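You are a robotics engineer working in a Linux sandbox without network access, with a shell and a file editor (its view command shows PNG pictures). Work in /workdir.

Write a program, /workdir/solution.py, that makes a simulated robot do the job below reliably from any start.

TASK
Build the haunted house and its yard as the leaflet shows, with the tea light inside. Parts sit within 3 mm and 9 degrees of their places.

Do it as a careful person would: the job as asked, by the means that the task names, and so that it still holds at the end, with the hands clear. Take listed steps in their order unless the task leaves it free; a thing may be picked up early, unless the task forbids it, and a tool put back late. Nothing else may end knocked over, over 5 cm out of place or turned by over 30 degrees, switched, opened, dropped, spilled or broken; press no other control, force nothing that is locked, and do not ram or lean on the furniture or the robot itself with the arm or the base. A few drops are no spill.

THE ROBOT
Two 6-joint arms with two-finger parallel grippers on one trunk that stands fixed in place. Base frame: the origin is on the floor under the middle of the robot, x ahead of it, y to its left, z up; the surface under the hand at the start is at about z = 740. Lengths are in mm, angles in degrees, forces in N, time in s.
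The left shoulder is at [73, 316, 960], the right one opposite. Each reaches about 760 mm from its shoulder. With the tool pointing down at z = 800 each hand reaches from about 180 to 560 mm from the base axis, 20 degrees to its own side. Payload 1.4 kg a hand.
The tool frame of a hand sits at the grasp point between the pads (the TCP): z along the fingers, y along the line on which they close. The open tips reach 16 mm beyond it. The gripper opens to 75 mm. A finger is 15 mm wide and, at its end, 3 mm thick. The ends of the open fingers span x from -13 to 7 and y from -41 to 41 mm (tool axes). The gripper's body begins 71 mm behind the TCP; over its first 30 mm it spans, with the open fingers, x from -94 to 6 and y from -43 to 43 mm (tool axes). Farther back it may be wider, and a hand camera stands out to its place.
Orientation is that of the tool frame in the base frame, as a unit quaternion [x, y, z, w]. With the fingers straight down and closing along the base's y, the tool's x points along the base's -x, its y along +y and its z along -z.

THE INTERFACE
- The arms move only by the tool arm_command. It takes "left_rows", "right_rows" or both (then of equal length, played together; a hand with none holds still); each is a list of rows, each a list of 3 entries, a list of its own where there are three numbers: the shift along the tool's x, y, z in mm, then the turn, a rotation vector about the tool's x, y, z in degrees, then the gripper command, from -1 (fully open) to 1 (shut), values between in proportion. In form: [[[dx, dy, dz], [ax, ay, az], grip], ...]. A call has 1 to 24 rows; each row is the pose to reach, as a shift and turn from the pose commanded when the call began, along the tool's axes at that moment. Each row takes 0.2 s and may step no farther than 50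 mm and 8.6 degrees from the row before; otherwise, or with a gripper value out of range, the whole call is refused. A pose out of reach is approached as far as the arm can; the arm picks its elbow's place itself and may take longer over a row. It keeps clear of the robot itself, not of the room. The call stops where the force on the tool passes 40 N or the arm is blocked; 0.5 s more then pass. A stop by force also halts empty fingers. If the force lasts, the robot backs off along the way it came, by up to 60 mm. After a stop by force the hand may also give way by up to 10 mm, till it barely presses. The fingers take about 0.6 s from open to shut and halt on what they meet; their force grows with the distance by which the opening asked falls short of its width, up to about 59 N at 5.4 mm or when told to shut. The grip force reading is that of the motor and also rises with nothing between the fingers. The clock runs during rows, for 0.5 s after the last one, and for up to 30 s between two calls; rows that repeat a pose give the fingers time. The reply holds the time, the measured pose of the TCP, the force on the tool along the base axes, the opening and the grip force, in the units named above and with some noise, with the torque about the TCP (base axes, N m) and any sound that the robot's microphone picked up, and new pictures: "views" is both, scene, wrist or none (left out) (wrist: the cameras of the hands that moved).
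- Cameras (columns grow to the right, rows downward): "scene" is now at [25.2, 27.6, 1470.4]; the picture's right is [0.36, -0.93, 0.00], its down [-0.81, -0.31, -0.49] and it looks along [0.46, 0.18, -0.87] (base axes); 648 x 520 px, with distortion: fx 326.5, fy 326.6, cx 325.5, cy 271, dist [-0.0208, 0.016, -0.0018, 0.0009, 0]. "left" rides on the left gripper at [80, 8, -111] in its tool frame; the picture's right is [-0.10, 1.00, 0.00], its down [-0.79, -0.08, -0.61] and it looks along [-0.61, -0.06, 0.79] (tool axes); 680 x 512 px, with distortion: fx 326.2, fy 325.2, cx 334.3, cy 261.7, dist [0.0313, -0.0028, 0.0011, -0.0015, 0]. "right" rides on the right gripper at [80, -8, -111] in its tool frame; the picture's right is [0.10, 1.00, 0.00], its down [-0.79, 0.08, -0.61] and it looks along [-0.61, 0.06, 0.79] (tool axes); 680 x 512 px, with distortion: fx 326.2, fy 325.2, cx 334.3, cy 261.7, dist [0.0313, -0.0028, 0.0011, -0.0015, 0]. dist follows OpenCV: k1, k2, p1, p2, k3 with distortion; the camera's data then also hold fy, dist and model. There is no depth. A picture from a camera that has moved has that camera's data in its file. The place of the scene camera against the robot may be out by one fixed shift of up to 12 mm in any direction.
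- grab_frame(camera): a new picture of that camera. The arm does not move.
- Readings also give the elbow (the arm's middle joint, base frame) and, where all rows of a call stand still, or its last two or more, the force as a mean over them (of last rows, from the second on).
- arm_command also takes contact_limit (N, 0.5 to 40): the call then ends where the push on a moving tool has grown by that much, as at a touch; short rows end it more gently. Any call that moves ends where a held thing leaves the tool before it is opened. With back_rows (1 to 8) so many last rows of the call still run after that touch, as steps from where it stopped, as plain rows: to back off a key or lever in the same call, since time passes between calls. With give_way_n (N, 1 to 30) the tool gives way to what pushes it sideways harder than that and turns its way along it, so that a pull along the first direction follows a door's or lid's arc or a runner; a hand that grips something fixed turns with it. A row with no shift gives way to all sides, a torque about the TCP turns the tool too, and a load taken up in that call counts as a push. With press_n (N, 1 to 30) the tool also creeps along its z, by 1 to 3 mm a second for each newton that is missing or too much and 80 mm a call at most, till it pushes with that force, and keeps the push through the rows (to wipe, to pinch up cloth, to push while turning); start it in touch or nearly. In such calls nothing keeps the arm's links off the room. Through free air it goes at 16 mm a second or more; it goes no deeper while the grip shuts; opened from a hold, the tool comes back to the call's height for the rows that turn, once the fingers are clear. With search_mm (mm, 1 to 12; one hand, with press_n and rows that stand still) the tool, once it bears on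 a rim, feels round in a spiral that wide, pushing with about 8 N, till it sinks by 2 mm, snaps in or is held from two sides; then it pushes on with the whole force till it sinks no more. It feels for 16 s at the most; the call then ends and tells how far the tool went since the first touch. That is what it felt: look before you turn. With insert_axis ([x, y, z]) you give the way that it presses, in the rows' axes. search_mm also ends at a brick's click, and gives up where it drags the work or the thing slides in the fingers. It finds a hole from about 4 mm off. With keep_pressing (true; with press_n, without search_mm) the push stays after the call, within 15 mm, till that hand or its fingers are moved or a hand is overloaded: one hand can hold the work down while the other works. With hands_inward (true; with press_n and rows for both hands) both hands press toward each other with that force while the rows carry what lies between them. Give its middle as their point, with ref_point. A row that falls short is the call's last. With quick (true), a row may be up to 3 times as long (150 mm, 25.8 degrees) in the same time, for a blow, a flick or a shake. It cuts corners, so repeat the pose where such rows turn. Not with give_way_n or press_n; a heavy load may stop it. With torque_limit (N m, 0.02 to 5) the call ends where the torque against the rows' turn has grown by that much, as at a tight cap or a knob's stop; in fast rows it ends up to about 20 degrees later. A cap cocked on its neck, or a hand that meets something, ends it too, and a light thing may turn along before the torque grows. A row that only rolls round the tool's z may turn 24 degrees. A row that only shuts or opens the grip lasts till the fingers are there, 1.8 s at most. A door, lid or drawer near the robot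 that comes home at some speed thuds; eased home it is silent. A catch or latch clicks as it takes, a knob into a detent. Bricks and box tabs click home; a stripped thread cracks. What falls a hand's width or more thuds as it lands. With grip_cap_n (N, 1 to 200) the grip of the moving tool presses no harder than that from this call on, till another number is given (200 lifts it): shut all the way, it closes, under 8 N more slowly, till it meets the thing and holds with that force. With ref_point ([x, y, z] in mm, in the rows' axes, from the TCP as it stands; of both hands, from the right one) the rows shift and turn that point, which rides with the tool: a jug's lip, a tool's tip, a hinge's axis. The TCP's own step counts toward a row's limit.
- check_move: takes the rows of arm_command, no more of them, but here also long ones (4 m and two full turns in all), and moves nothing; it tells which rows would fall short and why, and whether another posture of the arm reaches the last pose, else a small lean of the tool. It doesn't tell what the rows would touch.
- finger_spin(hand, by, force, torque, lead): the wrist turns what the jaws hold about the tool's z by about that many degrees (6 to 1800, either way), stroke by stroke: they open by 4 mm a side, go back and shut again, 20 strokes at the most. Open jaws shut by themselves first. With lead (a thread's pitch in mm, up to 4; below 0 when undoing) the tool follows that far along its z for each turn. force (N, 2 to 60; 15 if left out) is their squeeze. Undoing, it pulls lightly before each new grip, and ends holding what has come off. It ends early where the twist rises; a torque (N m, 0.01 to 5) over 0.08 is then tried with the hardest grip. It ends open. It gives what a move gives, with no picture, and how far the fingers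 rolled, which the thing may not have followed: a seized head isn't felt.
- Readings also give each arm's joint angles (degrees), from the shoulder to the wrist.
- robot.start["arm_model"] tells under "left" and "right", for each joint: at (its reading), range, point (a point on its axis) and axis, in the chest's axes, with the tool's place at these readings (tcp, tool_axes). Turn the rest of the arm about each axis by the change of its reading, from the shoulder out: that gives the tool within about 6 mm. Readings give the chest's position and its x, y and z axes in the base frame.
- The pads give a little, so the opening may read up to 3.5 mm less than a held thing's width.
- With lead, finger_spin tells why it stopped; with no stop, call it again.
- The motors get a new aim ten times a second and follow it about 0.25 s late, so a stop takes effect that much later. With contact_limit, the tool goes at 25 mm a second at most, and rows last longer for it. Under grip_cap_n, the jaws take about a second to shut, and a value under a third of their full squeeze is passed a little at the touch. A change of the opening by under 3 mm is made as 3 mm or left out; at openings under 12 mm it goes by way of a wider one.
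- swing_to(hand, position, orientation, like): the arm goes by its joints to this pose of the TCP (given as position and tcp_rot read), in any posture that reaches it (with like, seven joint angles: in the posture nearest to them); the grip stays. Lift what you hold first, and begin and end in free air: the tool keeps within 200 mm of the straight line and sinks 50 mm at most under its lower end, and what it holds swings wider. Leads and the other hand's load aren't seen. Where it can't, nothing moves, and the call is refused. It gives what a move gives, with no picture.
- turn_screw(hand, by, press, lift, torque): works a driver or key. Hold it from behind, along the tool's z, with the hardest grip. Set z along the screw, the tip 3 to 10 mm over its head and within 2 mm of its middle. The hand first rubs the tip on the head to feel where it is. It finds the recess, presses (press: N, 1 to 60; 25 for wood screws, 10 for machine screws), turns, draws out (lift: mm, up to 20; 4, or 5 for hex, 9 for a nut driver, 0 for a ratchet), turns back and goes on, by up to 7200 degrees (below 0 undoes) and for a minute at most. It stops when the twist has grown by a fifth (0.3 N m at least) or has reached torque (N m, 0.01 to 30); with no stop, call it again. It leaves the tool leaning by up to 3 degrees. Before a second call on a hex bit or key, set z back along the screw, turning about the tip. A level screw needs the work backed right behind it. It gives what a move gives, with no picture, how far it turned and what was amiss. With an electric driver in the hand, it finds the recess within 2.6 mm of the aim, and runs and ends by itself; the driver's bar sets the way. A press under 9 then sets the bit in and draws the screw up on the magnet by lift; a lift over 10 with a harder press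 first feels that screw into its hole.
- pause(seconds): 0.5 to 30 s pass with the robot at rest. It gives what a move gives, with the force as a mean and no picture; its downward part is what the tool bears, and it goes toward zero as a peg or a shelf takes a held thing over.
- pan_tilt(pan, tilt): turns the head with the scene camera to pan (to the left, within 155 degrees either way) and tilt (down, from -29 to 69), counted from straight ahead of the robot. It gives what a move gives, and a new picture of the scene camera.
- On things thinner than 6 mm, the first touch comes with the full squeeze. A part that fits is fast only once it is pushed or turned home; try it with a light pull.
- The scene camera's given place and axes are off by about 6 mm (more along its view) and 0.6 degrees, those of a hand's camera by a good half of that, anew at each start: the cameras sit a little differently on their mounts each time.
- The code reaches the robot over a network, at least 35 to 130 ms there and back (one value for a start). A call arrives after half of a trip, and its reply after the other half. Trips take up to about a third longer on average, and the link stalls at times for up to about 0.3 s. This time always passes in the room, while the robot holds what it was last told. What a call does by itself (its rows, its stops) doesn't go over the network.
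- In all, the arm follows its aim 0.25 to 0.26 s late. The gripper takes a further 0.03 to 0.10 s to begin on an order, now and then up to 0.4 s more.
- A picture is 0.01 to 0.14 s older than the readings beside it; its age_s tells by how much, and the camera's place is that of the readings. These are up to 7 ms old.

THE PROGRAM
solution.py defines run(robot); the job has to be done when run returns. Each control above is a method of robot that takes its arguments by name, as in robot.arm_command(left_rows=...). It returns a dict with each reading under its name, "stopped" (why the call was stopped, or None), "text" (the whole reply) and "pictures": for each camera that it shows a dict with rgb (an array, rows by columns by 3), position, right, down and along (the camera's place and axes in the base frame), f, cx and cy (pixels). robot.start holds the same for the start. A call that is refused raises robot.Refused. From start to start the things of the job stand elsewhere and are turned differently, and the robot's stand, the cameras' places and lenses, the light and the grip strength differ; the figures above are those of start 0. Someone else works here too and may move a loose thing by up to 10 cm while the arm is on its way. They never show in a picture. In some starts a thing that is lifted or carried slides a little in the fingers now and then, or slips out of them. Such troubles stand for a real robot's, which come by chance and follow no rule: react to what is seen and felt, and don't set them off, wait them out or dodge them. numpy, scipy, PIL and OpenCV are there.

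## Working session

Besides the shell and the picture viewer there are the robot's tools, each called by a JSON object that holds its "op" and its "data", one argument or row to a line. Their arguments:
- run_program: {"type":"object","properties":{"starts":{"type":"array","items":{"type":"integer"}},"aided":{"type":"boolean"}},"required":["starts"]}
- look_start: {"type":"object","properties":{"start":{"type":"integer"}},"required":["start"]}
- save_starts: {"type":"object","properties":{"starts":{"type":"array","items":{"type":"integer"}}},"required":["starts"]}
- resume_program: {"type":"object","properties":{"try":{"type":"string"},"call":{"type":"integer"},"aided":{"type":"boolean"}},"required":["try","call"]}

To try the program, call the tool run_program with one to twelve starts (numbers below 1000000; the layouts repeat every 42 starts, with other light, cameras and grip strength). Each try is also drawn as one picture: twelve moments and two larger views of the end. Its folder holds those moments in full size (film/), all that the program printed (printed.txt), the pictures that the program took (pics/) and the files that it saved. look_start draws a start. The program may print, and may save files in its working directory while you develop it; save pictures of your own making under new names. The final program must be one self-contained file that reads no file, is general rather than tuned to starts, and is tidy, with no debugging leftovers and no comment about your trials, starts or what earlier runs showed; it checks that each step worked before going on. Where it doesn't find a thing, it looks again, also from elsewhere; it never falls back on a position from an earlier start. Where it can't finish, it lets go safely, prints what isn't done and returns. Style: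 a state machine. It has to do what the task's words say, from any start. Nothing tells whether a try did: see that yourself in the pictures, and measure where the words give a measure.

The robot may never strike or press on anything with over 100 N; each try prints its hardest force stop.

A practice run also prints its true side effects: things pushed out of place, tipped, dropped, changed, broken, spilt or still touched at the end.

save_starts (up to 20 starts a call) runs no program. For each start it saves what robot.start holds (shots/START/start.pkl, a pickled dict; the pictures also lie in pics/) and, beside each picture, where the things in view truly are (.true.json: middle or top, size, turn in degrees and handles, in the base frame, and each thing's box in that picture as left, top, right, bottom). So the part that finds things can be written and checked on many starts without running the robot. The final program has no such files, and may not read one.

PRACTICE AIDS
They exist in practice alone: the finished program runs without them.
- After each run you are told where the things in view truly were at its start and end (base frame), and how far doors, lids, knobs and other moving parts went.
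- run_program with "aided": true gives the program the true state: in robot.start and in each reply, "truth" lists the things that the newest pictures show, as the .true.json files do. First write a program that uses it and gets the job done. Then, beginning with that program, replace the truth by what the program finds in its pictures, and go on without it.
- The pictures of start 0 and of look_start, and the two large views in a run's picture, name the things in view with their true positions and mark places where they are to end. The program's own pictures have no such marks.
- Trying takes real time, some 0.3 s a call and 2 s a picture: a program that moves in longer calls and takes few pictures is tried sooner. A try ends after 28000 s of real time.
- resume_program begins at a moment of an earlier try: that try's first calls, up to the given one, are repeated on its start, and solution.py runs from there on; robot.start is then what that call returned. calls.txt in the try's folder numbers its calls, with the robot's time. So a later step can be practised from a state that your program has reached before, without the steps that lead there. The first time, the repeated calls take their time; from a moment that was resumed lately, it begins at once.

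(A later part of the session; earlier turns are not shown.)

```bash
cd /workdir/dev; wc -l src/*.py; cat /workdir/solution.py; cat src/70_skills.py
```

```text
   167 src/10_geometry.py
   175 src/20_models.py
    94 src/25_bodies.py
   134 src/28_kit.py
   159 src/30_belief.py
   192 src/35_room.py
   202 src/40_vision.py
   137 src/45_eyes.py
   141 src/50_moving.py
   325 src/60_planning.py
   203 src/65_finding.py
   393 src/70_skills.py
   231 src/80_job.py
  2553 total
import sys; sys.path.insert(0,'/workdir/dev')
from harness import *
def run(robot):
    drive(robot, None, 2200)
# --------------------------------------------------------------------------
# Skills: taking hold, measuring what is held, fitting it, letting go
# --------------------------------------------------------------------------

IN_FINGERS = np.array([0.7, 0.2, 0.7, 0.3, 0.7, 0.3])  # doubt about a held piece, in the tool's axes
SLIPS = np.array([1.0, 0, 1.0, 0, 1.5, 0])  # how it may slide there
SEATED, LAID = [0.3, 0.3, 0.15, 0.6, 0.2, 0.4], [1.5, 1.5, 0.3, 0.3, 0.3, 1.5]
NUDGED = np.array([1.0, 1.0, 0, 0, 0, 0.5])
FLEX, PAD_GIVE = [0.1, 0.15, 0.2, 0.6, 0.6, 0.5], [0.5, 0.3, 0.5, 1.0, 0.7, 0.7]  # under a push, unseen by the motors
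LANDING = np.array([0, -2.0])  # where a leading edge is set down: along its joint, and across it toward the far wall
SLIP_ON_SLOPE, SUNK = 2.4, -1.5  # how far it slips downhill as it lands; how deep it is once it has hooked in
SOFT_GRIP, FULL_GRIP = 25, 200


def rubbing(phase, force):
    """A sideways force that goes round a figure of eight once while the phase goes from 0 to 1."""
    return force * np.array([0.6 * math.sin(4 * math.pi * phase), math.sin(2 * math.pi * phase), 0])


class Hand:
    """One hand at work on one thing."""

    def __init__(self, finder, side, name, grasp):
        self.finder, self.belief, self.arms, self.eyes = finder, finder.belief, finder.arms, finder.eyes
        self.side, self.name, self.grasp = side, name, grasp

    def holds(self):
        return self.belief.things[self.name].parent == self.side

    def grips(self):
        return abs(self.belief.arms[self.side].opening + 1 - self.grasp.width) < 1.8 + 0.07 * self.grasp.width

    def check_grip(self):
        if not self.grips():
            raise Trouble(f"the {self.name} is not between the fingers")

    def tool_for(self, pose):
        """Where the tool is when the held piece is at this pose."""
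        return pose @ inv(self.belief.local(self.name))

    def way_out(self, tool):
        """A straight way or two from a grasp to free air: along the fingers, then up."""
        room, ways = Room(self.belief), []
        opening = (1 - self.arms.grips[self.side]) * FULL_OPENING / 2
        for back, up in itertools.product((0, 18, BACK_OFF, 45, 60, 85), (0, 25, 50, 80, 110)):
            way = [tool @ shift(z=-back), shift(z=up) @ tool @ shift(z=-back)]
            spare = slack(self.belief.postures(self.side, np.array([drawn_in(self.side, pose, 3) for pose in way]))).min()
            if back + up > 30 and spare > 0:
                passed = np.array(between(tool, way[0], 12) + between(*way, 12))
                free = room.clearance(self.side, passed, opening, alone=True)
                merit = min(free[-1], 18) + 5 * min(free.min(), 4) + 6 * min(spare, 2.5)
                ways.append((math.hypot(back, up) / 8 + 1.2 * up / 50 - merit, way))
        if not ways:
            raise NoRoute(f"no way to the {self.name}")
        return min(ways, key=lambda entry: entry[0])[1]

    @property
    def carrier(self):
        """The board that the thing stands in, or the loose thing itself."""
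        return self.belief.things[self.name].parent or self.name

    def sight(self):
        """Find the thing and its board in the hand's own picture; gives the carrier's fit."""
        picture = self.eyes.take(self.side)
        self.eyes.fingers(picture)
        if self.carrier in LOOSE:
            self.finder.boards_in(picture)
        fit = self.eyes.find(picture, self.carrier, LOOSE_MOVES if self.carrier in LOOSE else BOARD_MOVES)
        if fit and self.carrier != self.name:
            self.eyes.find(picture, self.name)
        return fit

    def take_hold(self, lean):
        def grip():
            return self.belief.pose(self.name) @ turn(0, lean) @ self.grasp.pose

        self.arms.set_opening(self.side, jaw_gap(self.grasp, True))
        planned = grip()
        corner, start = self.way_out(planned)
        self.arms.go(self.side, start, [corner, planned])
        if not self.sight():
            raise Missing(self.carrier)
        if gap(planned, grip())[0] > 12:
            raise Trouble(f"the {self.name} has moved")
        planned, corner = grip(), grip() @ inv(planned) @ corner
        self.arms.slide(self.side, corner, planned)
        fit = self.sight()
        if fit is not None and fit.share < 0.25 or gap(planned, grip())[0] > 9:
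            self.arms.slide(self.side, corner, start)
            raise Missing(self.carrier)
        self.arms.settle(self.side, grip(), (2.0, 0.9, 2.0))
        self.arms.jaws(self.side, 0, grip_cap_n=SOFT_GRIP if self.name == "tea light" else FULL_GRIP)
        self.check_grip()

    def attach(self):
        """The pads have centred the piece and set it square between them."""
        off = untwist(inv(self.belief.pose(self.side)) @ self.belief.pose(self.name) @ self.grasp.pose)
        self.belief.put(self.name, self.side, twist(off * (1, 0, 1, 0, 1, 0)) @ inv(self.grasp.pose), [0] * 6)
        self.belief.loosen(self.name, IN_FINGERS, self.grasp.pose)

    def board_stays(self, board):
        fit = self.eyes.thing(self.eyes.take(self.side), board)
        return fit is None or fit.share > 0.45

    def draw_out(self, spot, depth):
        """Lift the piece straight out of its joint, rocking it if it binds. Tells whether it came; else it is put back."""
        start, piece = self.belief.pose(self.side), self.belief.pose(self.name)
        up = (self.belief.pose(spot.board) @ spot.place)[:3, 2] if spot.board else np.array([0, 0, 1.0])

        def rise(height):
            self.arms.slide(self.side, shift(*height * up) @ start, step=6)
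            self.check_grip()
            return (self.belief.pose(self.side) - start)[:3, 3] @ up

        for sideways in (0, 0.8, 1.5):
            if sideways:
                self.arms.play(self.side, [self.arms.bearing(
                    self.side, shift(*part * depth * up) @ start, piece[:3, :3] @ rubbing(2 * part, sideways) + 1.5 * up,
                    piece[:3, 3]) for part in np.linspace(0, 1, 24)])
            short = depth + HOVER - rise(depth + HOVER)
            self.shortfall = short
            doubtful = spot.joint == "slot" and depth > 5 and short > 1.5
            if spot.joint == "flat" or short < 5.3 and (not doubtful or self.board_stays(spot.board)):
                return True
            if rise(0) > 4.5:  # it had come out, and now stands on the board
                rise(depth + HOVER)
                return True
        return False

    def get_clear(self, spot):
        """Lift the piece off a joint, if it is still at it."""
        if spot.board:
            x, y, z = (inv(self.belief.pose(spot.board) @ spot.place) @ self.belief.pose(self.name))[:3, 3]
            if math.hypot(x, y) < 15 and z < spot.stroke + 6:
                self.draw_out(spot, spot.stroke - z)

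    def set_down(self):
        """Lower the piece onto whatever is under it, and let go."""
        tools = np.array([shift(z=-depth) @ self.belief.pose(self.side) for depth in range(0, 400, 4)])
        self.arms.slide(self.side, tools[np.argmax(Room(self.belief).clearance(self.side, tools) < 2)])
        self.let_go()
        self.belief.attach(self.name, None, LAID)
        self.withdraw()

    def let_go(self):
        self.arms.relax(self.side)
        self.arms.jaws(self.side, jaw_gap(self.grasp, False), grip_cap_n=FULL_GRIP)

    def withdraw(self):
        self.arms.slide(self.side, *self.way_out(self.belief.pose(self.side)), step=12)

    def leave(self, spot, pose):
        """Let go of the piece, which sits at a spot, and draw the hand back."""
        self.let_go()
        if spot.joint == "flat":
            pose = self.belief.pose(self.name)
            self.belief.put(self.name, None, flat(*pose[:2, 3], TOP, heading(pose)), LAID)
        else:
            self.belief.put(self.name, spot.board, pose, SEATED)
        self.withdraw()

    def drag(self, board, goal):
        """Slide a board over the table."""
        here, riders = self.belief.pose(board), Room(self.belief).lying_on(board)
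        hold, pull = inv(here) @ self.belief.pose(self.side), unit(goal[:3, 3] - here[:3, 3])
        force = (2.0 if board == "base" else 4.0) * pull + (0, 0, 0.7)
        self.arms.play(self.side, [self.arms.bearing(self.side, pose @ hold, force, pose[:3, 3])
                                   for pose in [here] + between(here, goal, 10, 2.5)])
        self.let_go()
        moved = self.belief.pose(self.side) @ inv(hold)
        self.belief.put(board, None, flat(*moved[:2, 3], TOP, heading(moved)), [2.5, 2.5, 0.1, 0.05, 0.05, 1.5])
        for name in riders:
            self.belief.put(name, None, self.belief.pose(board) @ inv(here) @ self.belief.pose(name), LOOSE_MOVES)
        self.withdraw()


class Fitting:
    """A held piece is fitted at a spot, watched by the other hand's camera."""

    def __init__(self, hand, spot, pose, manner):
        self.hand, self.spot, self.pose, self.manner = hand, spot, pose, manner
        self.belief, self.arms, self.eyes = hand.belief, hand.arms, hand.eyes
        self.side, self.name, self.watcher = hand.side, hand.name, None
        self.edge, self.draw, self.lean = hooking(spot.joint, manner) if manner else (np.zeros(3), 1, 0.0)
        self.aim = (LANDING + (SLIP_ON_SLOPE * pose[2, 0], 0)) * bool(manner)

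    def seat(self):
        """Where the piece is to end; a cross-lap follows the pieces that it goes onto."""
        belief, mouth, offset = self.belief, self.pose @ shift(z=self.spot.stroke), np.zeros(3)
        for mate in self.spot.mates:
            moved = inv(mouth) @ belief.local(mate) @ inv(belief.things[mate].nominal) @ mouth
            offset[:2] += np.clip(moved[:2, 3], -2.5, 2.5) / len(self.spot.mates)
        return belief.pose(self.spot.board) @ self.pose @ shift(*offset)

    def state(self):
        """The piece's offsets and turns from its seat."""
        return untwist(inv(self.seat()) @ self.belief.pose(self.name))

    def tool(self, relative):
        return self.hand.tool_for(self.seat() @ relative)

    def leaning(self, along, across, height, lean=90.0):
        """The piece's pose with its leading edge so far from the joint's mouth."""
        return shift(z=self.spot.stroke) @ leaning(self.edge, np.clip(self.lean, -lean, lean), (along, across * self.draw, height))

    def leading(self, state):
        """How far the leading edge is from the joint's mouth."""
        return (apply(twist(state), [self.edge])[0] - self.edge - (0, 0, self.spot.stroke)) * (1, self.draw, 1)

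    def push(self, relative, press, sideways=(0, 0, 0), point=(0, 0, 0)):
        """The command that holds the piece at a pose and has it push; on a slope, it presses more downward than inward."""
        seat = self.seat()
        force = seat[:3, :3] @ sideways - press * unit(seat[:3, 2] + (0, 0, 1))
        return self.arms.bearing(self.side, self.tool(relative), force, apply(seat @ relative, [point])[0])

    def bear(self, across, press, pull, way):
        """The command under which the leading edge, so far across from where it is, presses and pulls on its way."""
        axes = self.seat()[:3, :3] * (1, self.draw, 1)
        move = shift(*across * axes[:, 1])
        return self.arms.bearing(self.side, move @ self.belief.pose(self.side), axes @ (0, pull, -press),
                                 apply(move @ self.belief.pose(self.name), [self.edge])[0], axes @ way)

    def arrive(self):
        self.arms.go(self.side, self.tool(self.leaning(*self.aim, HOVER)), [self.tool(np.eye(4))])
        self.hand.check_grip()

    def post_watcher(self):
        """The other hand goes where it sees the piece's face and the board, clear of all that is to come."""
        other, piece, seated = OTHER[self.side], self.belief.pose(self.name), self.tool(np.eye(4))
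        busy = np.array([self.belief.pose(self.side), seated, seated @ shift(z=-60), shift(z=70) @ seated])
        middle = apply(np.array([piece, self.seat()]), SKINS[kind_of(self.name)]).mean((0, 1))
        views = self.eyes.best_views(other, middle, [self.name, self.name, self.spot.board], (160, 360),
                                     facing=None if self.name in LOOSE else piece[:3, 1])
        self.watcher = None
        for view in views[:8]:
            if Room(self.belief).suppose(other, view).from_other_arm(self.side, busy).min() > 10:
                try:
                    self.arms.travel(other, self.arms.posture_for(other, view))
                    self.watcher = other
                    return
                except NoRoute:
                    continue

    def look(self):
        """Pictures of the piece and its joint; tells by how many cameras the board and the piece were seen."""
        seen = Counter()
        for camera in filter(None, (self.watcher, self.side)):
            picture = self.eyes.take(camera)
            slips = 6 * SLIPS if camera == self.watcher or self.name in ROOFS else None
            seen["board"] += bool(self.eyes.find(picture, self.spot.board, BOARD_MOVES))
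            for mate in self.spot.mates:
                self.eyes.find(picture, mate)
            seen[camera] += bool(self.eyes.find(picture, self.name, slips, self.hand.grasp.pose))
        return seen

    def measure(self):
        """Make sure of where the piece sits in the fingers and where its joint is."""
        self.belief.loosen(self.name, SLIPS, self.hand.grasp.pose)
        self.belief.loosen(self.spot.board, NUDGED)
        for attempt in range(3):
            if attempt or self.watcher is None:
                self.post_watcher()
            seen = self.look()
            if seen["board"] and (seen[self.watcher] or seen[self.side] and (attempt or self.name in LOOSE)):
                return
        if not seen["board"]:
            raise Missing(self.spot.board)

    def glance(self):
        """The state as the cameras show it while the piece is pressed, and arm and pads have given a little."""
        belief, board = self.belief, self.spot.board
        pictures = [self.eyes.take(camera) for camera in (self.watcher, self.side) if camera]
        belief.loosen(board, 0.7 * NUDGED)
        for picture in pictures[:-1]:
            self.eyes.find(picture, board, BOARD_MOVES)
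        unstrained = belief.x.copy(), belief.P.copy()
        belief.loosen((self.side, "wobble"), FLEX)
        belief.loosen(self.name, PAD_GIVE, self.hand.grasp.pose)
        self.eyes.find(pictures[-1], board)
        for picture in pictures:
            self.eyes.find(picture, self.name)
        state = self.state()
        belief.x, belief.P = unstrained
        return state

    def hover(self, relative, tolerance):
        self.arms.slide(self.side, self.tool(relative))
        self.arms.settle(self.side, self.tool(relative), tolerance, self.belief.local(self.name) @ shift(*self.edge), 3)

    def follow(self, *legs):
        """Go through commands, each reached in its number of rows. They may lie beyond the arm's reach."""
        aims = [self.arms.aims[self.side]]
        for aim, rows in legs:
            aims += ramp(aims[-1], aim, rows)
        with suppress(NoRoute):
            self.arms.play(self.side, aims[1:])
        self.hand.check_grip()

    def wiggle(self, relative, press, sideways):
        """Press, and rub round."""
        self.follow(*((self.push(relative @ turn(2, 0.9 * math.cos(6 * math.pi * phase)), press, rubbing(phase, sideways)), 1)
                      for phase in np.linspace(0, 1, 13)))

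    def land(self):
        """Set the leading edge down in the joint's mouth; gives its height. If it misses, lift it and aim off."""
        for _ in range(4):
            self.hover(self.leaning(*self.aim, 3.5), (1.3, 1.3, 2.0))
            self.arms.slide(self.side, self.tool(self.leaning(*self.aim, -2.7)), step=2.5)
            along, across, height = self.leading(self.glance())
            if abs(along) < 1.35 and -3.7 < across < -0.3 and height < 1.0 or height < SUNK and abs(along) < 2.5 and across < 1.5:
                return height
            lag = self.leading(self.state())[:2] - self.aim
            self.aim = np.clip(self.aim - 0.75 * ((along, across) - LANDING - 0.4 * lag), LANDING - 4.5, LANDING + 4.5)
        return None

    def hook(self, height):
        """Draw the leading edge, lightly pressed, against the joint's far wall; tells whether it has sunk in there."""
        down, onward = (0, 0, -3), (0, 3, 1.5)
        for pull in (1.2, 2.0, 2.8):
            if height < SUNK:
                break
            before, drawn = self.leading(self.state())[2], self.bear(2.5, 1.1, pull, onward)
            self.follow((self.bear(0, 1.2, 0, down), 2), (drawn, 4), (drawn, 1), (self.bear(2.5, 2.6, pull / 2, down), 3))
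            along, across, height = (0, 0, -3) if self.leading(self.state())[2] < before - 2.2 else self.leading(self.glance())
            if abs(along) > 2.5 or across > 3:
                return False
        return height < SUNK

    def right(self):
        """Turn the piece upright about its leading edge."""
        pull = np.array([0, 1.3 * self.draw, 0])
        self.follow((self.push(self.leaning(0, 0.3, -2.5), 2.2, pull, self.edge), 2),
                    (self.push(self.leaning(0, 0.3, -4, 3.0), 2.7, pull / 2, self.edge), 6), (self.push(np.eye(4), self.press), 4))

    def lower(self):
        """Lower the piece in short steps; where it is held up, centre it anew, and then rub it in."""
        stroke, stalls = self.spot.stroke, 0
        self.hover(shift(z=stroke + 4), (0.9, 0.7, 2.5))
        while self.state()[2] > 1.5:
            wanted = max(self.state()[2] - 9, -2.0)
            self.arms.slide(self.side, self.tool(shift(z=wanted)), step=5)
            self.hand.check_grip()
            height = self.state()[2]
            if height < max(wanted + 3.5, 1.5):
                continue
            stalls += 1
            if stalls > 5:
                return False
            if height < stroke - 4 and (height < TAB + 1.5 or stalls > 2):
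                self.wiggle(shift(z=height), self.press, 0.3 * self.press + 0.35 * stalls)
            else:
                self.hover(shift(z=height + 3), 9.0)
                self.belief.loosen(self.spot.board, NUDGED)
                self.look()
                self.hover(shift(z=height + 3), (0.6, 0.6, 2.5))
        return True

    @property
    def press(self):
        return 1.5 if self.name == "bat" else 2.8

    def press_home(self):
        """Rub the piece down till it is seen to be home."""
        highest, widest = {"recess": (4.0, 4.0), "flat": (3.0, 8.0)}.get(self.spot.joint, (1.6, 3.0))
        for sideways in (0.4, 0.6, 0):
            seen = self.glance()
            if seen[2] < highest or not sideways or self.manner and seen[2] > self.spot.stroke - 1:
                return seen[2] < highest and norm(seen[:2]) < widest
            self.wiggle(np.eye(4), self.press, sideways * self.press)

    def insert(self):
        """Tells whether the piece went home."""
        if self.spot.joint == "flat":
            self.arms.slide(self.side, self.tool(np.eye(4)), step=5)
            self.follow((self.push(np.eye(4), self.press), 4))
        elif self.manner:
            height = self.land()
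            if height is None or not self.hook(height):
                return False
            self.right()
        elif not self.lower():
            return False
        return self.press_home()

    def back_out(self):
        """Take the piece off its joint, upright and centred so that it does not bind; tells whether it came."""
        height = self.state()[2]
        if height < self.spot.stroke - 2.5:
            self.arms.slide(self.side, self.tool(shift(z=height)))
        if not self.hand.draw_out(self.spot, max(self.spot.stroke - self.state()[2], -9)):
            return False
        self.arms.slide(self.side, self.tool(self.leaning(*self.aim, HOVER)))
        return True
```

```bash
cd /workdir/dev; cat src/80_job.py
```

```text
# --------------------------------------------------------------------------
# The job, as a state machine
# --------------------------------------------------------------------------

MOST_TROUBLES, MOST_FITTINGS, MOST_INSPECTIONS = 8, 3, 3


class State(Enum):
    SURVEY = auto()
    CALIBRATE = auto()
    ARRANGE = auto()
    PLAN = auto()
    PICK = auto()
    CARRY = auto()
    FIT = auto()
    CHECK = auto()
    RECOVER = auto()
    RETRIEVE = auto()
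    INSPECT = auto()
    FINISH = auto()
    END = auto()


class Job:
    def __init__(self, robot):
        rng = np.random.default_rng(1)
        self.robot, self.belief = robot, Belief()
        self.arms, self.eyes = Arms(robot, self.belief, rng), Eyes(robot, self.belief, rng)
        self.finder = Finder(robot, self.belief, self.arms, self.eyes)
        self.spots = STOCK | {name: LYING for name in LOOSE}
        self.planner = Planner(self.belief, self.spots)
        self.todo, self.undone = list(LEAFLET), []
        self.missing, self.unexamined, self.uncalibrated = list(SEARCHES), set(LOOSE), list(SIDE)
        self.arranged, self.inspections = False, 0
        self.troubles, self.tried = Counter(), {name: [] for name in LEAFLET}
        self.slide = self.hop = self.hand = self.fitting = self.trouble = None
        self.misfits = []  # the spots and manners in which the held piece has not gone in

    def run(self):
        state = State.SURVEY
        while state is not State.END:
            state = self.step(state)
        self.report()

    def report(self):
        if self.undone + self.todo:
            print("Not done:", ", ".join(self.undone + self.todo))
        else:
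            print("The haunted house and its yard are built.")

    def step(self, state):
        try:
            return getattr(self, state.name.lower())()
        except (Trouble, self.robot.Refused) as trouble:
            print(f"{state.name.lower()}: {trouble}")
            self.trouble = trouble
            self.troubles[self.current()] += 1
            if self.troubles[self.current()] > MOST_TROUBLES + 4:
                return State.END if state is State.FINISH else State.FINISH
            return State.RECOVER

    def current(self):
        return self.todo[0] if self.todo else None

    def holding(self):
        return self.hand is not None and self.hand.holds()

    def give_up(self, name):
        """Leave a piece out, and with it those that rest on it."""
        if name in self.todo:
            self.todo.remove(name)
            self.undone.append(name)
        for other in (other for other, spot in LEAFLET.items() if name in spot.mates):
            self.give_up(other)

    def survey(self):
        self.unexamined |= set(self.missing) & set(LOOSE)
        self.missing = self.finder.survey(self.missing)
        if set(self.missing) & set(BOARDS):
            print("not found:", ", ".join(self.missing))
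            return State.FINISH
        for name in self.missing:
            self.unexamined.discard(name)
            self.give_up(name)
        self.missing = []
        return State.CARRY if self.holding() else State.CALIBRATE

    def calibrate(self):
        while self.uncalibrated:
            self.finder.calibrate(self.uncalibrated[0])
            self.uncalibrated.pop(0)
        for name in sorted(self.unexamined):
            self.finder.examine(name)
            self.unexamined.discard(name)
        return State.PLAN if self.arranged else State.ARRANGE

    def arrange(self):
        """Draw the base, or a rack, nearer where the arms could not do the rest well."""
        self.slide = self.slide or self.planner.arrangement(self.todo, self.finder.front)
        if self.slide is None:
            self.arranged = True
            return State.PLAN
        for name in self.planner.swept(self.slide):
            self.hop = self.planner.next_hop(name, self.tried[name], aside=True)
            return State.PICK
        slide, self.slide = self.slide, None
        handle = self.planner.handle(slide)
        if handle is None:
            raise NoWay(f"no way to hold the {slide.board}")
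        self.hand = Hand(self.finder, handle.start.hand, handle.start.name, handle.start.grasps[handle.index])
        self.hand.take_hold(0)
        self.planner.slid[slide.board] += 1
        self.unexamined.update(Room(self.belief).lying_on(slide.board))
        self.hand.drag(slide.board, slide.goal)
        if not self.hand.sight():
            raise Missing(slide.board)
        return State.CALIBRATE

    def plan(self):
        if self.troubles[self.current()] >= MOST_TROUBLES:
            self.give_up(self.current())
        if not self.todo:
            return State.INSPECT
        name = self.planner.in_the_way(self.current())
        self.hop = self.planner.next_hop(name or self.current(), self.tried[name or self.current()], aside=bool(name))
        return State.PICK

    def pick(self):
        start, index = self.hop.start, self.hop.index
        self.hand = Hand(self.finder, start.hand, start.name, start.grasps[index])
        self.fitting, self.misfits = None, []
        self.tried[start.name].append((start.hand, index))
        self.hand.take_hold(start.manner(index))
        place = self.belief.things[start.name].nominal
        self.hand.attach()
        if not self.hand.draw_out(start.spot, start.spot.stroke):
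            self.hand.leave(start.spot, place)
            raise Trouble(f"the {start.name} binds")
        return State.CARRY

    def carry(self):
        end, manner = self.planner.end_for(self.hop, self.misfits)
        self.fitting = Fitting(self.hand, end.spot, end.pose, manner)
        self.fitting.arrive()
        return State.FIT

    def fit(self):
        fitting = self.fitting
        for _ in range(MOST_FITTINGS):
            fitting.measure()
            if fitting.insert() or not fitting.back_out():
                self.spots[fitting.name] = fitting.spot
                self.hand.leave(fitting.spot, fitting.pose)
                return State.CHECK
        self.misfits.append((fitting.spot, fitting.manner))
        raise Trouble(f"the {fitting.name} does not go in")

    def check(self):
        name, fitting = self.hand.name, self.fitting
        if fitting.spot.joint == "flat":
            self.unexamined.add(name)
            return State.CALIBRATE
        if not self.finder.confirm(name, [camera for camera in (fitting.watcher, fitting.side) if camera]):
            self.belief.loosen(name, LOOSE_IN_PLACE)
            raise Trouble(f"the {name} does not sit in its place")
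        if fitting.spot is LEAFLET[name]:
            self.todo.remove(name)
        return State.PLAN if self.arranged else State.ARRANGE

    def recover(self):
        """Get the hand free, and go on from what the trouble has left."""
        if self.holding() and not self.hand.grips():
            return State.RETRIEVE
        if self.holding():
            self.hand.get_clear(self.fitting.spot if self.fitting else self.hop.start.spot)
        elif self.hand is not None and self.arms.grips[self.hand.side] == 1:
            self.hand.let_go()
            self.hand.withdraw()
        if isinstance(self.trouble, NoRoute):
            self.arms.park_both()
        if isinstance(self.trouble, NoWay):
            self.arranged, self.slide = False, None
            if self.troubles[self.current()] > 1:
                self.missing = [name for name in LOOSE if self.belief.things[name].parent is None and name in self.todo]
        if isinstance(self.trouble, Missing):
            self.missing = [name for name in SEARCHES if name == self.trouble.name or name in self.missing]
        if self.missing:
            return State.SURVEY
        return State.CARRY if self.holding() else State.CALIBRATE

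    def retrieve(self):
        """Find a piece that has slipped from the fingers: in the joint that it was over, or else on the table."""
        name, last = self.hand.name, self.belief.pose(self.hand.name)
        self.belief.attach(name, None, LOOSE_IN_PLACE)
        self.hand.let_go()
        self.hand.withdraw()
        for station in filter(None, (self.hop.start, self.fitting)):
            spot = station.spot
            if spot.board and gap(self.belief.pose(spot.board) @ station.pose, last)[0] < spot.stroke + 30:
                self.belief.put(name, spot.board, station.pose, SEATED)
                if self.finder.confirm(name):
                    self.spots[name] = self.spots[name] if station is self.hop.start else spot
                    return State.PLAN
        self.spots[name] = LYING
        if name in LOOSE:
            self.belief.put(name, None, flat(*last[:2, 3], TOP, 0), LOOSE_MOVES)
            self.missing.append(name)
            return State.SURVEY
        self.belief.put(name, None, NOWHERE, [0] * 6)
        self.give_up(name)
        return State.PLAN

    def inspect(self):
        """Look over the whole work; a piece that has come out of its place is fitted anew, unless others rest on it."""
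        self.inspections += 1
        built = [name for name in LEAFLET if name not in self.undone]
        for name in self.finder.displaced(built):
            covered = name == "tea light" or any(name in LEAFLET[other].mates for other in built)
            self.belief.loosen(name, LOOSE_IN_PLACE)
            (self.undone if covered or self.inspections >= MOST_INSPECTIONS else self.todo).append(name)
        return State.PLAN if self.todo else State.FINISH

    def finish(self):
        if self.holding():
            self.hand.set_down()
        self.arms.park_both()
        return State.END


def run(robot):
    Job(robot).run()
```

```bash
cd /workdir/dev; cat src/10_geometry.py src/25_bodies.py src/28_kit.py
```

```text
import copy
import itertools
import math
from collections import Counter
from contextlib import suppress
from dataclasses import dataclass, replace
from enum import Enum, auto
from functools import cached_property, lru_cache

import cv2
import numpy as np
from scipy.sparse.csgraph import dijkstra
from scipy.spatial import ConvexHull
from scipy.spatial.transform import Rotation

# --------------------------------------------------------------------------
# Poses (4 x 4 matrices; mm and degrees)
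# --------------------------------------------------------------------------


def turn(axis, degrees):
    """Turn about a coordinate axis; an array of angles gives an array of poses."""
    angle = np.radians(degrees)
    i, j = (axis + 1) % 3, (axis + 2) % 3
    T = np.zeros(np.shape(angle) + (4, 4))
    T[..., axis, axis] = T[..., 3, 3] = 1
    T[..., i, i] = T[..., j, j] = np.cos(angle)
    T[..., j, i] = np.sin(angle)
    T[..., i, j] = -T[..., j, i]
    return T


def shift(x=0.0, y=0.0, z=0.0):
    T = np.eye(4)
    T[:3, 3] = x, y, z
    return T


def twist(v):
    """Pose from a shift and a rotation vector (six numbers, or rows of six)."""
    v = np.asarray(v, float)
    T = np.zeros(v.shape[:-1] + (4, 4))
    if v.ndim == 1:
        T[:3, :3] = cv2.Rodrigues(np.radians(v[3:]))[0]
    else:
        T[:, :3, :3] = Rotation.from_rotvec(v[:, 3:], degrees=True).as_matrix()
    T[..., :3, 3] = v[..., :3]
    T[..., 3, 3] = 1
    return T


def untwist(T):
    vector = Rotation.from_matrix(T[..., :3, :3]).as_rotvec(degrees=True)
    return np.concatenate([T[..., :3, 3], vector], -1)


inv = np.linalg.inv


def apply(T, points):
    """Points (n, 3) moved by a pose, or by each of an array of poses."""
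    return np.asarray(points, float) @ np.swapaxes(T[..., :3, :3], -1, -2) + T[..., None, :3, 3]


def norm(v):
    return np.linalg.norm(v, axis=-1)


def unit(v):
    return v / np.maximum(norm(v), 1e-9)[..., None]


def gap(A, B):
    """Distance and angle between two poses."""
    d = untwist(inv(A) @ B)
    return norm(d[..., :3]), norm(d[..., 3:])


def heading(T):
    return math.degrees(math.atan2(T[1, 0], T[0, 0]))


def flat(x, y, z, yaw):
    return shift(x, y, z) @ turn(2, yaw)


# --------------------------------------------------------------------------
# The robot
# --------------------------------------------------------------------------

SIDE = {"left": 1.0, "right": -1.0}
OTHER = {"left": "right", "right": "left"}
SHOULDER = np.array([60.0, 300.0, 960.0])
SHOULDER_OUT, UPPER_ARM, FOREARM, ELBOW_OUT, WRIST = 20.0, 264.0, 245.0, 60.0, 73.7
HAND = np.array([44.1, 0.0, 166.5])
JOINT_RANGE = np.array([[-148, 173], [-88, 118], [2, 175], [-88, 88], [2, 178], [-118, 118.0]])
FULL_OPENING = 75.0
DOWN = turn(1, 180)


def links(hand, q):
    """Frames of the six joints and of the tool, for one posture or rows of them."""
    s, q = SIDE[hand], np.asarray(q, float)
    steps = (shift(*SHOULDER * (1, s, 1)) @ turn(2, -s * q[..., 0]),
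             shift(x=SHOULDER_OUT) @ turn(1, q[..., 1]),
             shift(z=UPPER_ARM) @ turn(1, q[..., 2]),
             shift(-ELBOW_OUT, 0, FOREARM) @ turn(1, q[..., 3]),
             shift(z=WRIST) @ turn(0, s * (90 - q[..., 4])),
             turn(2, -s * q[..., 5]),
             shift(*HAND))
    frames = [steps[0]]
    for step in steps[1:]:
        frames.append(frames[-1] @ step)
    return frames


def forward(hand, q):
    return links(hand, q)[-1]


def backward(hand, T):
    """Joint angles for a tool pose or an array of them; NaN where it is too far."""
    s = SIDE[hand]
    wrist = T[..., :3, 3] - T[..., :3, 0] * HAND[0] - T[..., :3, 2] * HAND[2] - SHOULDER * (1, s, 1)
    azimuth = np.arctan2(wrist[..., 1], wrist[..., 0])
    cos, sin = np.cos(azimuth), np.sin(azimuth)
    sideways = cos[..., None] * T[..., 1, :3] - sin[..., None] * T[..., 0, :3]
    pitch = np.arctan2(cos * T[..., 0, 2] + sin * T[..., 1, 2], T[..., 2, 2]) % (2 * math.pi)
    lean, roll = np.arcsin(np.clip(-sideways[..., 2], -1, 1)), np.arctan2(sideways[..., 0], sideways[..., 1])
    out = np.hypot(wrist[..., 0], wrist[..., 1]) - SHOULDER_OUT - WRIST * np.sin(pitch)
    up = wrist[..., 2] - WRIST * np.cos(pitch)
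    fore = math.hypot(FOREARM, ELBOW_OUT)
    cosine = (out**2 + up**2 - UPPER_ARM**2 - fore**2) / (2 * UPPER_ARM * fore)
    bend = np.arccos(np.where(abs(cosine) <= 1, cosine, np.nan))
    shoulder = np.arctan2(out, up) - np.arctan2(fore * np.sin(bend), UPPER_ARM + fore * cosine)
    elbow = bend + math.atan2(ELBOW_OUT, FOREARM)
    return np.degrees(np.stack([-s * azimuth, shoulder, elbow, pitch - shoulder - elbow, math.pi / 2 - s * lean, -s * roll], -1))


def drawn_in(hand, T, distance):
    """A tool pose, shifted toward the shoulder."""
    return shift(*distance * unit(SHOULDER * (1, SIDE[hand], 1) - apply(T, [-HAND])[0])) @ T


def posture_of(hand, T):
    """Joint angles for a pose that the arm has taken, even at its very limit."""
    return next(q for q in (backward(hand, drawn_in(hand, T, short)) for short in range(0, 200, 2)) if not np.isnan(q).any())


def slack(q):
    """Degrees left to the nearest joint stop, or half the millimetres to a stretched arm; negative out of reach."""
    room = np.minimum(q - JOINT_RANGE[:, 0], JOINT_RANGE[:, 1] - q).min(-1)
    bend = q[..., 2] - math.degrees(math.atan2(ELBOW_OUT, FOREARM))
    return np.nan_to_num(np.minimum(room, (0.0196 * bend * abs(bend) - 1) / 2), nan=-90.0)


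def hand_weight_torques(hand, q):
    """About the four joints that the hand's weight bends."""
    frames = links(hand, q)
    middle = apply(frames[-1], [(-35, 0, -110)])[..., 0, :]
    axes = [frames[j][..., :3, 1] for j in (1, 2, 3)] + [-SIDE[hand] * frames[4][..., :3, 0]]
    return np.stack([(axis * np.cross(middle - frames[j + 1][..., :3, 3], (0, 0, -0.012))).sum(-1)
                     for j, axis in enumerate(axes)], -1)


def camera_mount(hand):
    return shift(80.4, 7.9 * SIDE[hand], -111.3) @ turn(2, 90 + 5.6 * SIDE[hand]) @ turn(0, -37.76)

ROOF_SLOPE, DORMER = 41.63, 16.0
SHAPES["roof board"] = [  # x down the slope from the slots' middle, z up from the underside
    Prism([(-32.1, -52)] + [p for y in np.arange(-45.5, 46, 13) for p in arc(36.9, y, 6.5, 6.5, -90, 60, 6)]
          + [(36.9, 52), (-32.1, 52)], 0, THICK, "dark", [oblong(0, y, 15.6, SLOT) for y in (-42, 42)]),
    Prism(oblong(1, 0, 26, 24), THICK, THICK + DORMER, "hidden"),
    Prism(oblong(1, 0, 23, 21), THICK + DORMER, THICK + DORMER + 0.1, "lit")]
SHAPES["tea light"] = [Prism(circle(0, 0, 19, 32), 0, 18, "lit", burnt=False),
                       Prism(circle(0, 0, 4.5, 10), 18, 37, "hidden")]
SHAPES["rack"] = [Prism(oblong(0, 0, 260, 290), -BOARD, 0, step=6)]


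@lru_cache(maxsize=None)
def kind_of(name):
    return next(kind for kind in SHAPES if kind in name)


def skin_of(kind):
    """Points on a piece's edges."""
    return np.concatenate([apply(prism.frame, np.c_[rim, np.full(len(rim), level)])
                           for prism in SHAPES[kind] for level in (prism.low, prism.high)
                           for rim in (prism.outline, prism.points[~prism.in_hole][::2])])


SKINS = {kind: skin_of(kind) for kind in SHAPES}


# --------------------------------------------------------------------------
# The room that the robot takes up
# --------------------------------------------------------------------------


class Hull:
    """A convex solid, given by its corners."""

    def __init__(self, corners, spacing):
        self.corners = np.array(corners, float)
        hull = ConvexHull(self.corners)
        self.planes = np.unique(hull.equations.round(4), axis=0)
        dense = []
        for a, b, c in self.corners[hull.simplices]:
            n = int(max(norm(b - a), norm(c - a), norm(c - b)) * 3 / spacing) + 1
            dense += [a + (b - a) * i / n + (c - a) * j / n for i in range(n + 1) for j in range(n + 1 - i)]
        dense = np.array(dense)
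        skin, far = list(self.corners), norm(dense[:, None] - self.corners).min(1)
        while far.max() > 0.7 * spacing:
            skin.append(dense[far.argmax()])
            far = np.minimum(far, norm(dense - skin[-1]))
        self.skin = np.array(skin)

    def distance(self, points):
        return (points @ self.planes[:, :3].T + self.planes[:, 3]).max(-1)

    def hides(self, points, eye, margin):
        here = points @ self.planes[:, :3].T + self.planes[:, 3] - margin
        there = self.planes[:, :3] @ eye + self.planes[:, 3] - margin
        cut = here / np.where(here == there, 1e-9, here - there)
        first = np.where(here > 0, np.where(there > 0, 2, cut), 0).max(1)
        return first < np.where((here <= 0) & (there > 0), cut, 1).min(1)


def block(x, y, z):
    return [(i, j, k) for i in x for j in y for k in z]


FINGER_CUTS = [block((-5, 6.5), (0, 2.5), (15.5,)), block((-25, 6.5), (0, 6), (-9,)),
               block((-73, 6.5), (0, 23), (-52,)), block((-94, 6.5), (0, 29), (-71,))]
FINGER = [Hull(a + b, spacing) for a, b, spacing in zip(FINGER_CUTS, FINGER_CUTS[1:], (5, 9, 13))]
HOUSING = [Hull(block((-94, 6), (-46, 46), (-101, -66)), 14),
           Hull([(x, y, z) for x, y in circle(-44, 0, 36, 8) for z in (-175, -101)], 20)]
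CAMERA_BOX = block((-15, 15), (-15, 15), (-28, 2))
CAMERA = {hand: [Hull(apply(camera_mount(hand), CAMERA_BOX), 12),
                 Hull(block((-10,), (-6, 8), (-140, -124)) + list(apply(camera_mount(hand), block((-8, 8), (-8, 8), (-14,)))), 16)]
          for hand in SIDE}


def hand_solids(hand, opening):
    """The hand's solids, each with its frame in the tool's."""
    jaws = [np.diag([1.0, side, 1, 1]) @ shift(y=opening / 2) for side in (1, -1)]
    return [(hull, jaw) for jaw in jaws for hull in FINGER] + [(hull, np.eye(4)) for hull in HOUSING + CAMERA[hand]]


@lru_cache(maxsize=64)
def hand_skin(hand, opening):
    return np.concatenate([apply(frame, hull.skin) for hull, frame in hand_solids(hand, opening)])


ARM_BALLS = ([(1, (0, 0, z), 42) for z in (0, 55, 110, 165, 215)] + [(2, (0, 0, 0), 55), (2, (-55, 0, 15), 55)]
             + [(2, (-60, 0, z), 42) for z in (70, 115, 160, 200)] + [(3, (0, 0, 0), 48), (3, (0, 0, 36), 48), (3, (-58, 0, 70), 44), (4, (0, 0, 0), 42)])
ARM_RADII = np.array([radius for _, _, radius in ARM_BALLS], float)


def arm_balls(frames):
    return np.stack([apply(frames[link], [point])[..., 0, :] for link, point, _ in ARM_BALLS], -2)
# --------------------------------------------------------------------------
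# The leaflet, and how each piece can be held
# --------------------------------------------------------------------------

TOP, RACK_DEPTH, RECESS_DEPTH = TABLE_Z + BOARD, 8.0, 8.0


@dataclass(eq=False)
class Spot:
    """Somewhere for a piece to sit."""
    board: str
    place: np.ndarray  # in the board's frame
    joint: str = "slot"  # or "lap", "pegs", "recess", "flat"
    stroke: float = TAB  # from where the piece first meets its mates to its place
    mates: tuple = ()


def rack_slots(rack, places):
    return {name: Spot(rack, flat(x, y, -RACK_DEPTH, yaw), "slot", RACK_DEPTH) for name, (x, y, yaw) in places.items()}


STOCK = rack_slots("left rack", {
    "door gable": (-68, 105, 0), "window gable": (68, 105, 0), "forked tree": (-60, 20, 0), "tall tree": (60, 20, 0),
    "left wall": (-68, -55, 0), "right wall": (68, -55, 0), "ridge": (-54.3, -120, 180), "bat": (80, -120, 0),
}) | rack_slots("right rack", {
    "left gravestone": (-105, 30, 0), "ghost": (-35, 30, 0), "right gravestone": (30, 30, 0), "pumpkin": (98, 30, 0),
    "left fence": (-60, 100, 0), "right fence": (60, 100, 0)})

RACKS, WALLS, GABLES = ("left rack", "right rack"), ("left wall", "right wall"), ("window gable", "door gable")
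BOARDS, LYING = ("base",) + RACKS, Spot(None, np.eye(4), "flat", 0)
ROOFS = ("left roof board", "right roof board")
LOOSE, TOP_HEAVY = ROOFS + ("tea light",), ("forked tree", "tall tree", "bat")
ON_SLOPE = turn(1, ROOF_SLOPE) @ shift(x=40.3)
LEAFLET = {  # in the order of its steps
    "tea light": Spot("base", flat(*HOUSE, -RECESS_DEPTH, 0), "recess", RECESS_DEPTH),
    "left wall": Spot("base", flat(-77, 42, -TAB, 90)),
    "right wall": Spot("base", flat(7, 42, -TAB, 90)),
    "window gable": Spot("base", flat(-35, 84, -TAB, 0), "lap", 70, WALLS),
    "door gable": Spot("base", flat(-35, 0, -TAB, 0), "lap", 70, WALLS),
    "ridge": Spot("base", flat(-35, 32, 92.2, -90), "lap", 22.8, GABLES),
    "left roof board": Spot("base", flat(*HOUSE, 118.7, 180) @ ON_SLOPE, "pegs", 7.0, GABLES),
    "right roof board": Spot("base", flat(*HOUSE, 118.7, 0) @ ON_SLOPE, "pegs", 7.0, GABLES),
    "bat": Spot("base", flat(-35, -20, 107.6, 0), "lap", 23.6, ("ridge",)),
    "forked tree": Spot("base", flat(74, 55, -TAB, 0)),
    "tall tree": Spot("base", flat(74, 55, 0, 90), "lap", 57.3, ("forked tree",)),
    "left gravestone": Spot("base", flat(48, -18, -TAB, 0)),
    "right gravestone": Spot("base", flat(92, -18, -TAB, 0)),
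    "pumpkin": Spot("base", flat(22, -58, -TAB, 0)),
    "ghost": Spot("base", flat(-85, -52, -TAB, 0)),
    "left fence": Spot("base", flat(-70, -96, -TAB, 0)),
    "right fence": Spot("base", flat(70, -96, -TAB, 0)),
}


def poses_at(spot, name):
    """The poses, in the board's frame, in which a piece sits rightly at a spot."""
    if kind_of(name) == "tea light":
        yaws = range(0, 360, 45)
    else:
        yaws = (0,) if spot is LEAFLET[name] and kind_of(name) in ("ridge", "roof board") else (0, 180)
    return [spot.place @ turn(2, yaw) for yaw in yaws]


def half_foot(name):
    """Half the length of the part of a plate that stands in a slot."""
    outline = SHAPES[kind_of(name)][0].outline
    return outline[outline[:, 1] < 3, 0].max()


FINGERTIP, PAD = 15.5, 5.0  # beyond the tool's point
PAD_PLACES = {  # where the middle of the pads may lie on each plate, the best first
    "wall": [(0, 56)], "door gable": [(0, 95), (0, 75)], "window gable": [(0, 102), (0, 66)],
    "ridge": [(-10, 24), (10, 24)], "bat": [(-14, 26), (14, 26)], "forked tree": [(0, 48), (0, 56), (0, 36)],
    "tall tree": [(0, 88), (0, 98)], "fence": [(0, 29)], "ghost": [(0, 46), (0, 55), (0, 34)],
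    "pumpkin": [(0, 30), (0, 35)], "gravestone": [(0, 31), (0, 38)],
}
EDGE_PLACES = {  # x, z, width
    "gravestone": (0, 27, 27.0), "forked tree": (0, 40, 18.8), "tall tree": (0, 55, 19.0), "ghost": (0, 23, 34.8),
    "ridge": (-35, 59.8, 24.0), "pumpkin": (0, 25, 50.0)}


@dataclass
class Grasp:
    pose: np.ndarray  # of the tool, in the piece's frame
    width: float
    cost: float


def face_grasps(pads):
    return [Grasp(shift(x, 0, z) @ turn(1, tilt) @ turn(2, flip) @ DOWN @ shift(z=-PAD), THICK, (tilt / 45)**2 + 0.2 * rank)
            for rank, (x, z) in enumerate(pads) for tilt in range(-70, 71, 10) for flip in (0, 180)]


def edge_grasps(kind, x, z, width):
    """Grasps of a narrow plate by its two edges, which let the hand lean out of the plate's plane."""
    grasps = [Grasp(flat(x, 0, z, 90) @ turn(1, tilt) @ turn(2, flip) @ DOWN @ shift(z=-PAD), width, 6 + (tilt / 60)**2)
              for tilt in range(-60, 61, 15) for flip in (0, 180)]
    prism = SHAPES[kind][0]
    return [grasp for grasp in grasps
            if prism.distance(apply(inv(prism.frame) @ grasp.pose, hand_skin("left", width + 9))).min() > 2]


def side_grasps(x, y, lowest, sides, tilts):
    """Grasps of an upright block by its sides (closing direction: width), with the fingers above a level."""
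    grasps = []
    for (yaw, width), tilt, flip in itertools.product(sides.items(), tilts, (0, 180)):
        pose = turn(1, tilt) @ turn(2, flip) @ DOWN @ shift(z=3 - FINGERTIP)
        depth = apply(pose, np.concatenate(FINGER_CUTS))[:, 2].min()
        if depth > -7:
            grasps.append(Grasp(flat(x, y, lowest - depth, yaw) @ pose, width, (tilt / 35)**2))
    return grasps


GRASPS = {kind: face_grasps(pads) for kind, pads in PAD_PLACES.items()}
for kind, place in EDGE_PLACES.items():
    GRASPS[kind] += edge_grasps(kind, *place)
GRASPS["roof board"] = side_grasps(1, 0, THICK + 1.5, {0: 24, 90: 26}, range(-50, 51, 10))
GRASPS["tea light"] = side_grasps(0, 0, RECESS_DEPTH + 0.5, {0: 38, 30: 38, 60: 38, 90: 38, 120: 38, 150: 38}, (-30, -15, 0, 15, 30))
GRASPS["base"] = (side_grasps(-84.2, 42, -6.5, {90: 59.6}, range(-50, 51, 10))
                  + side_grasps(-35, 85.7, -6.5, {0: 48.6}, range(-50, 51, 10)))


def hooking(joint, side):
    """How a piece is led into a tight joint: it leans, so that one edge dips in, and is drawn against the far wall.

    Gives that edge in the piece's frame, the way to draw it along y, and the lean.
    """
    edge, draw, lean = {"slot": (2.0, 1, 16.0), "recess": (19.0, 1, 9.0), "pegs": (44.0, -1, 12.0)}[joint]
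    return np.array([0, edge * side, 0]), draw * side, -lean * side


def leaning(edge, lean, offset):
    """A piece's pose, relative to its upright pose at the joint's mouth, when it leans about an edge."""
    return shift(*(edge + offset)) @ turn(0, lean) @ shift(*-edge)
```

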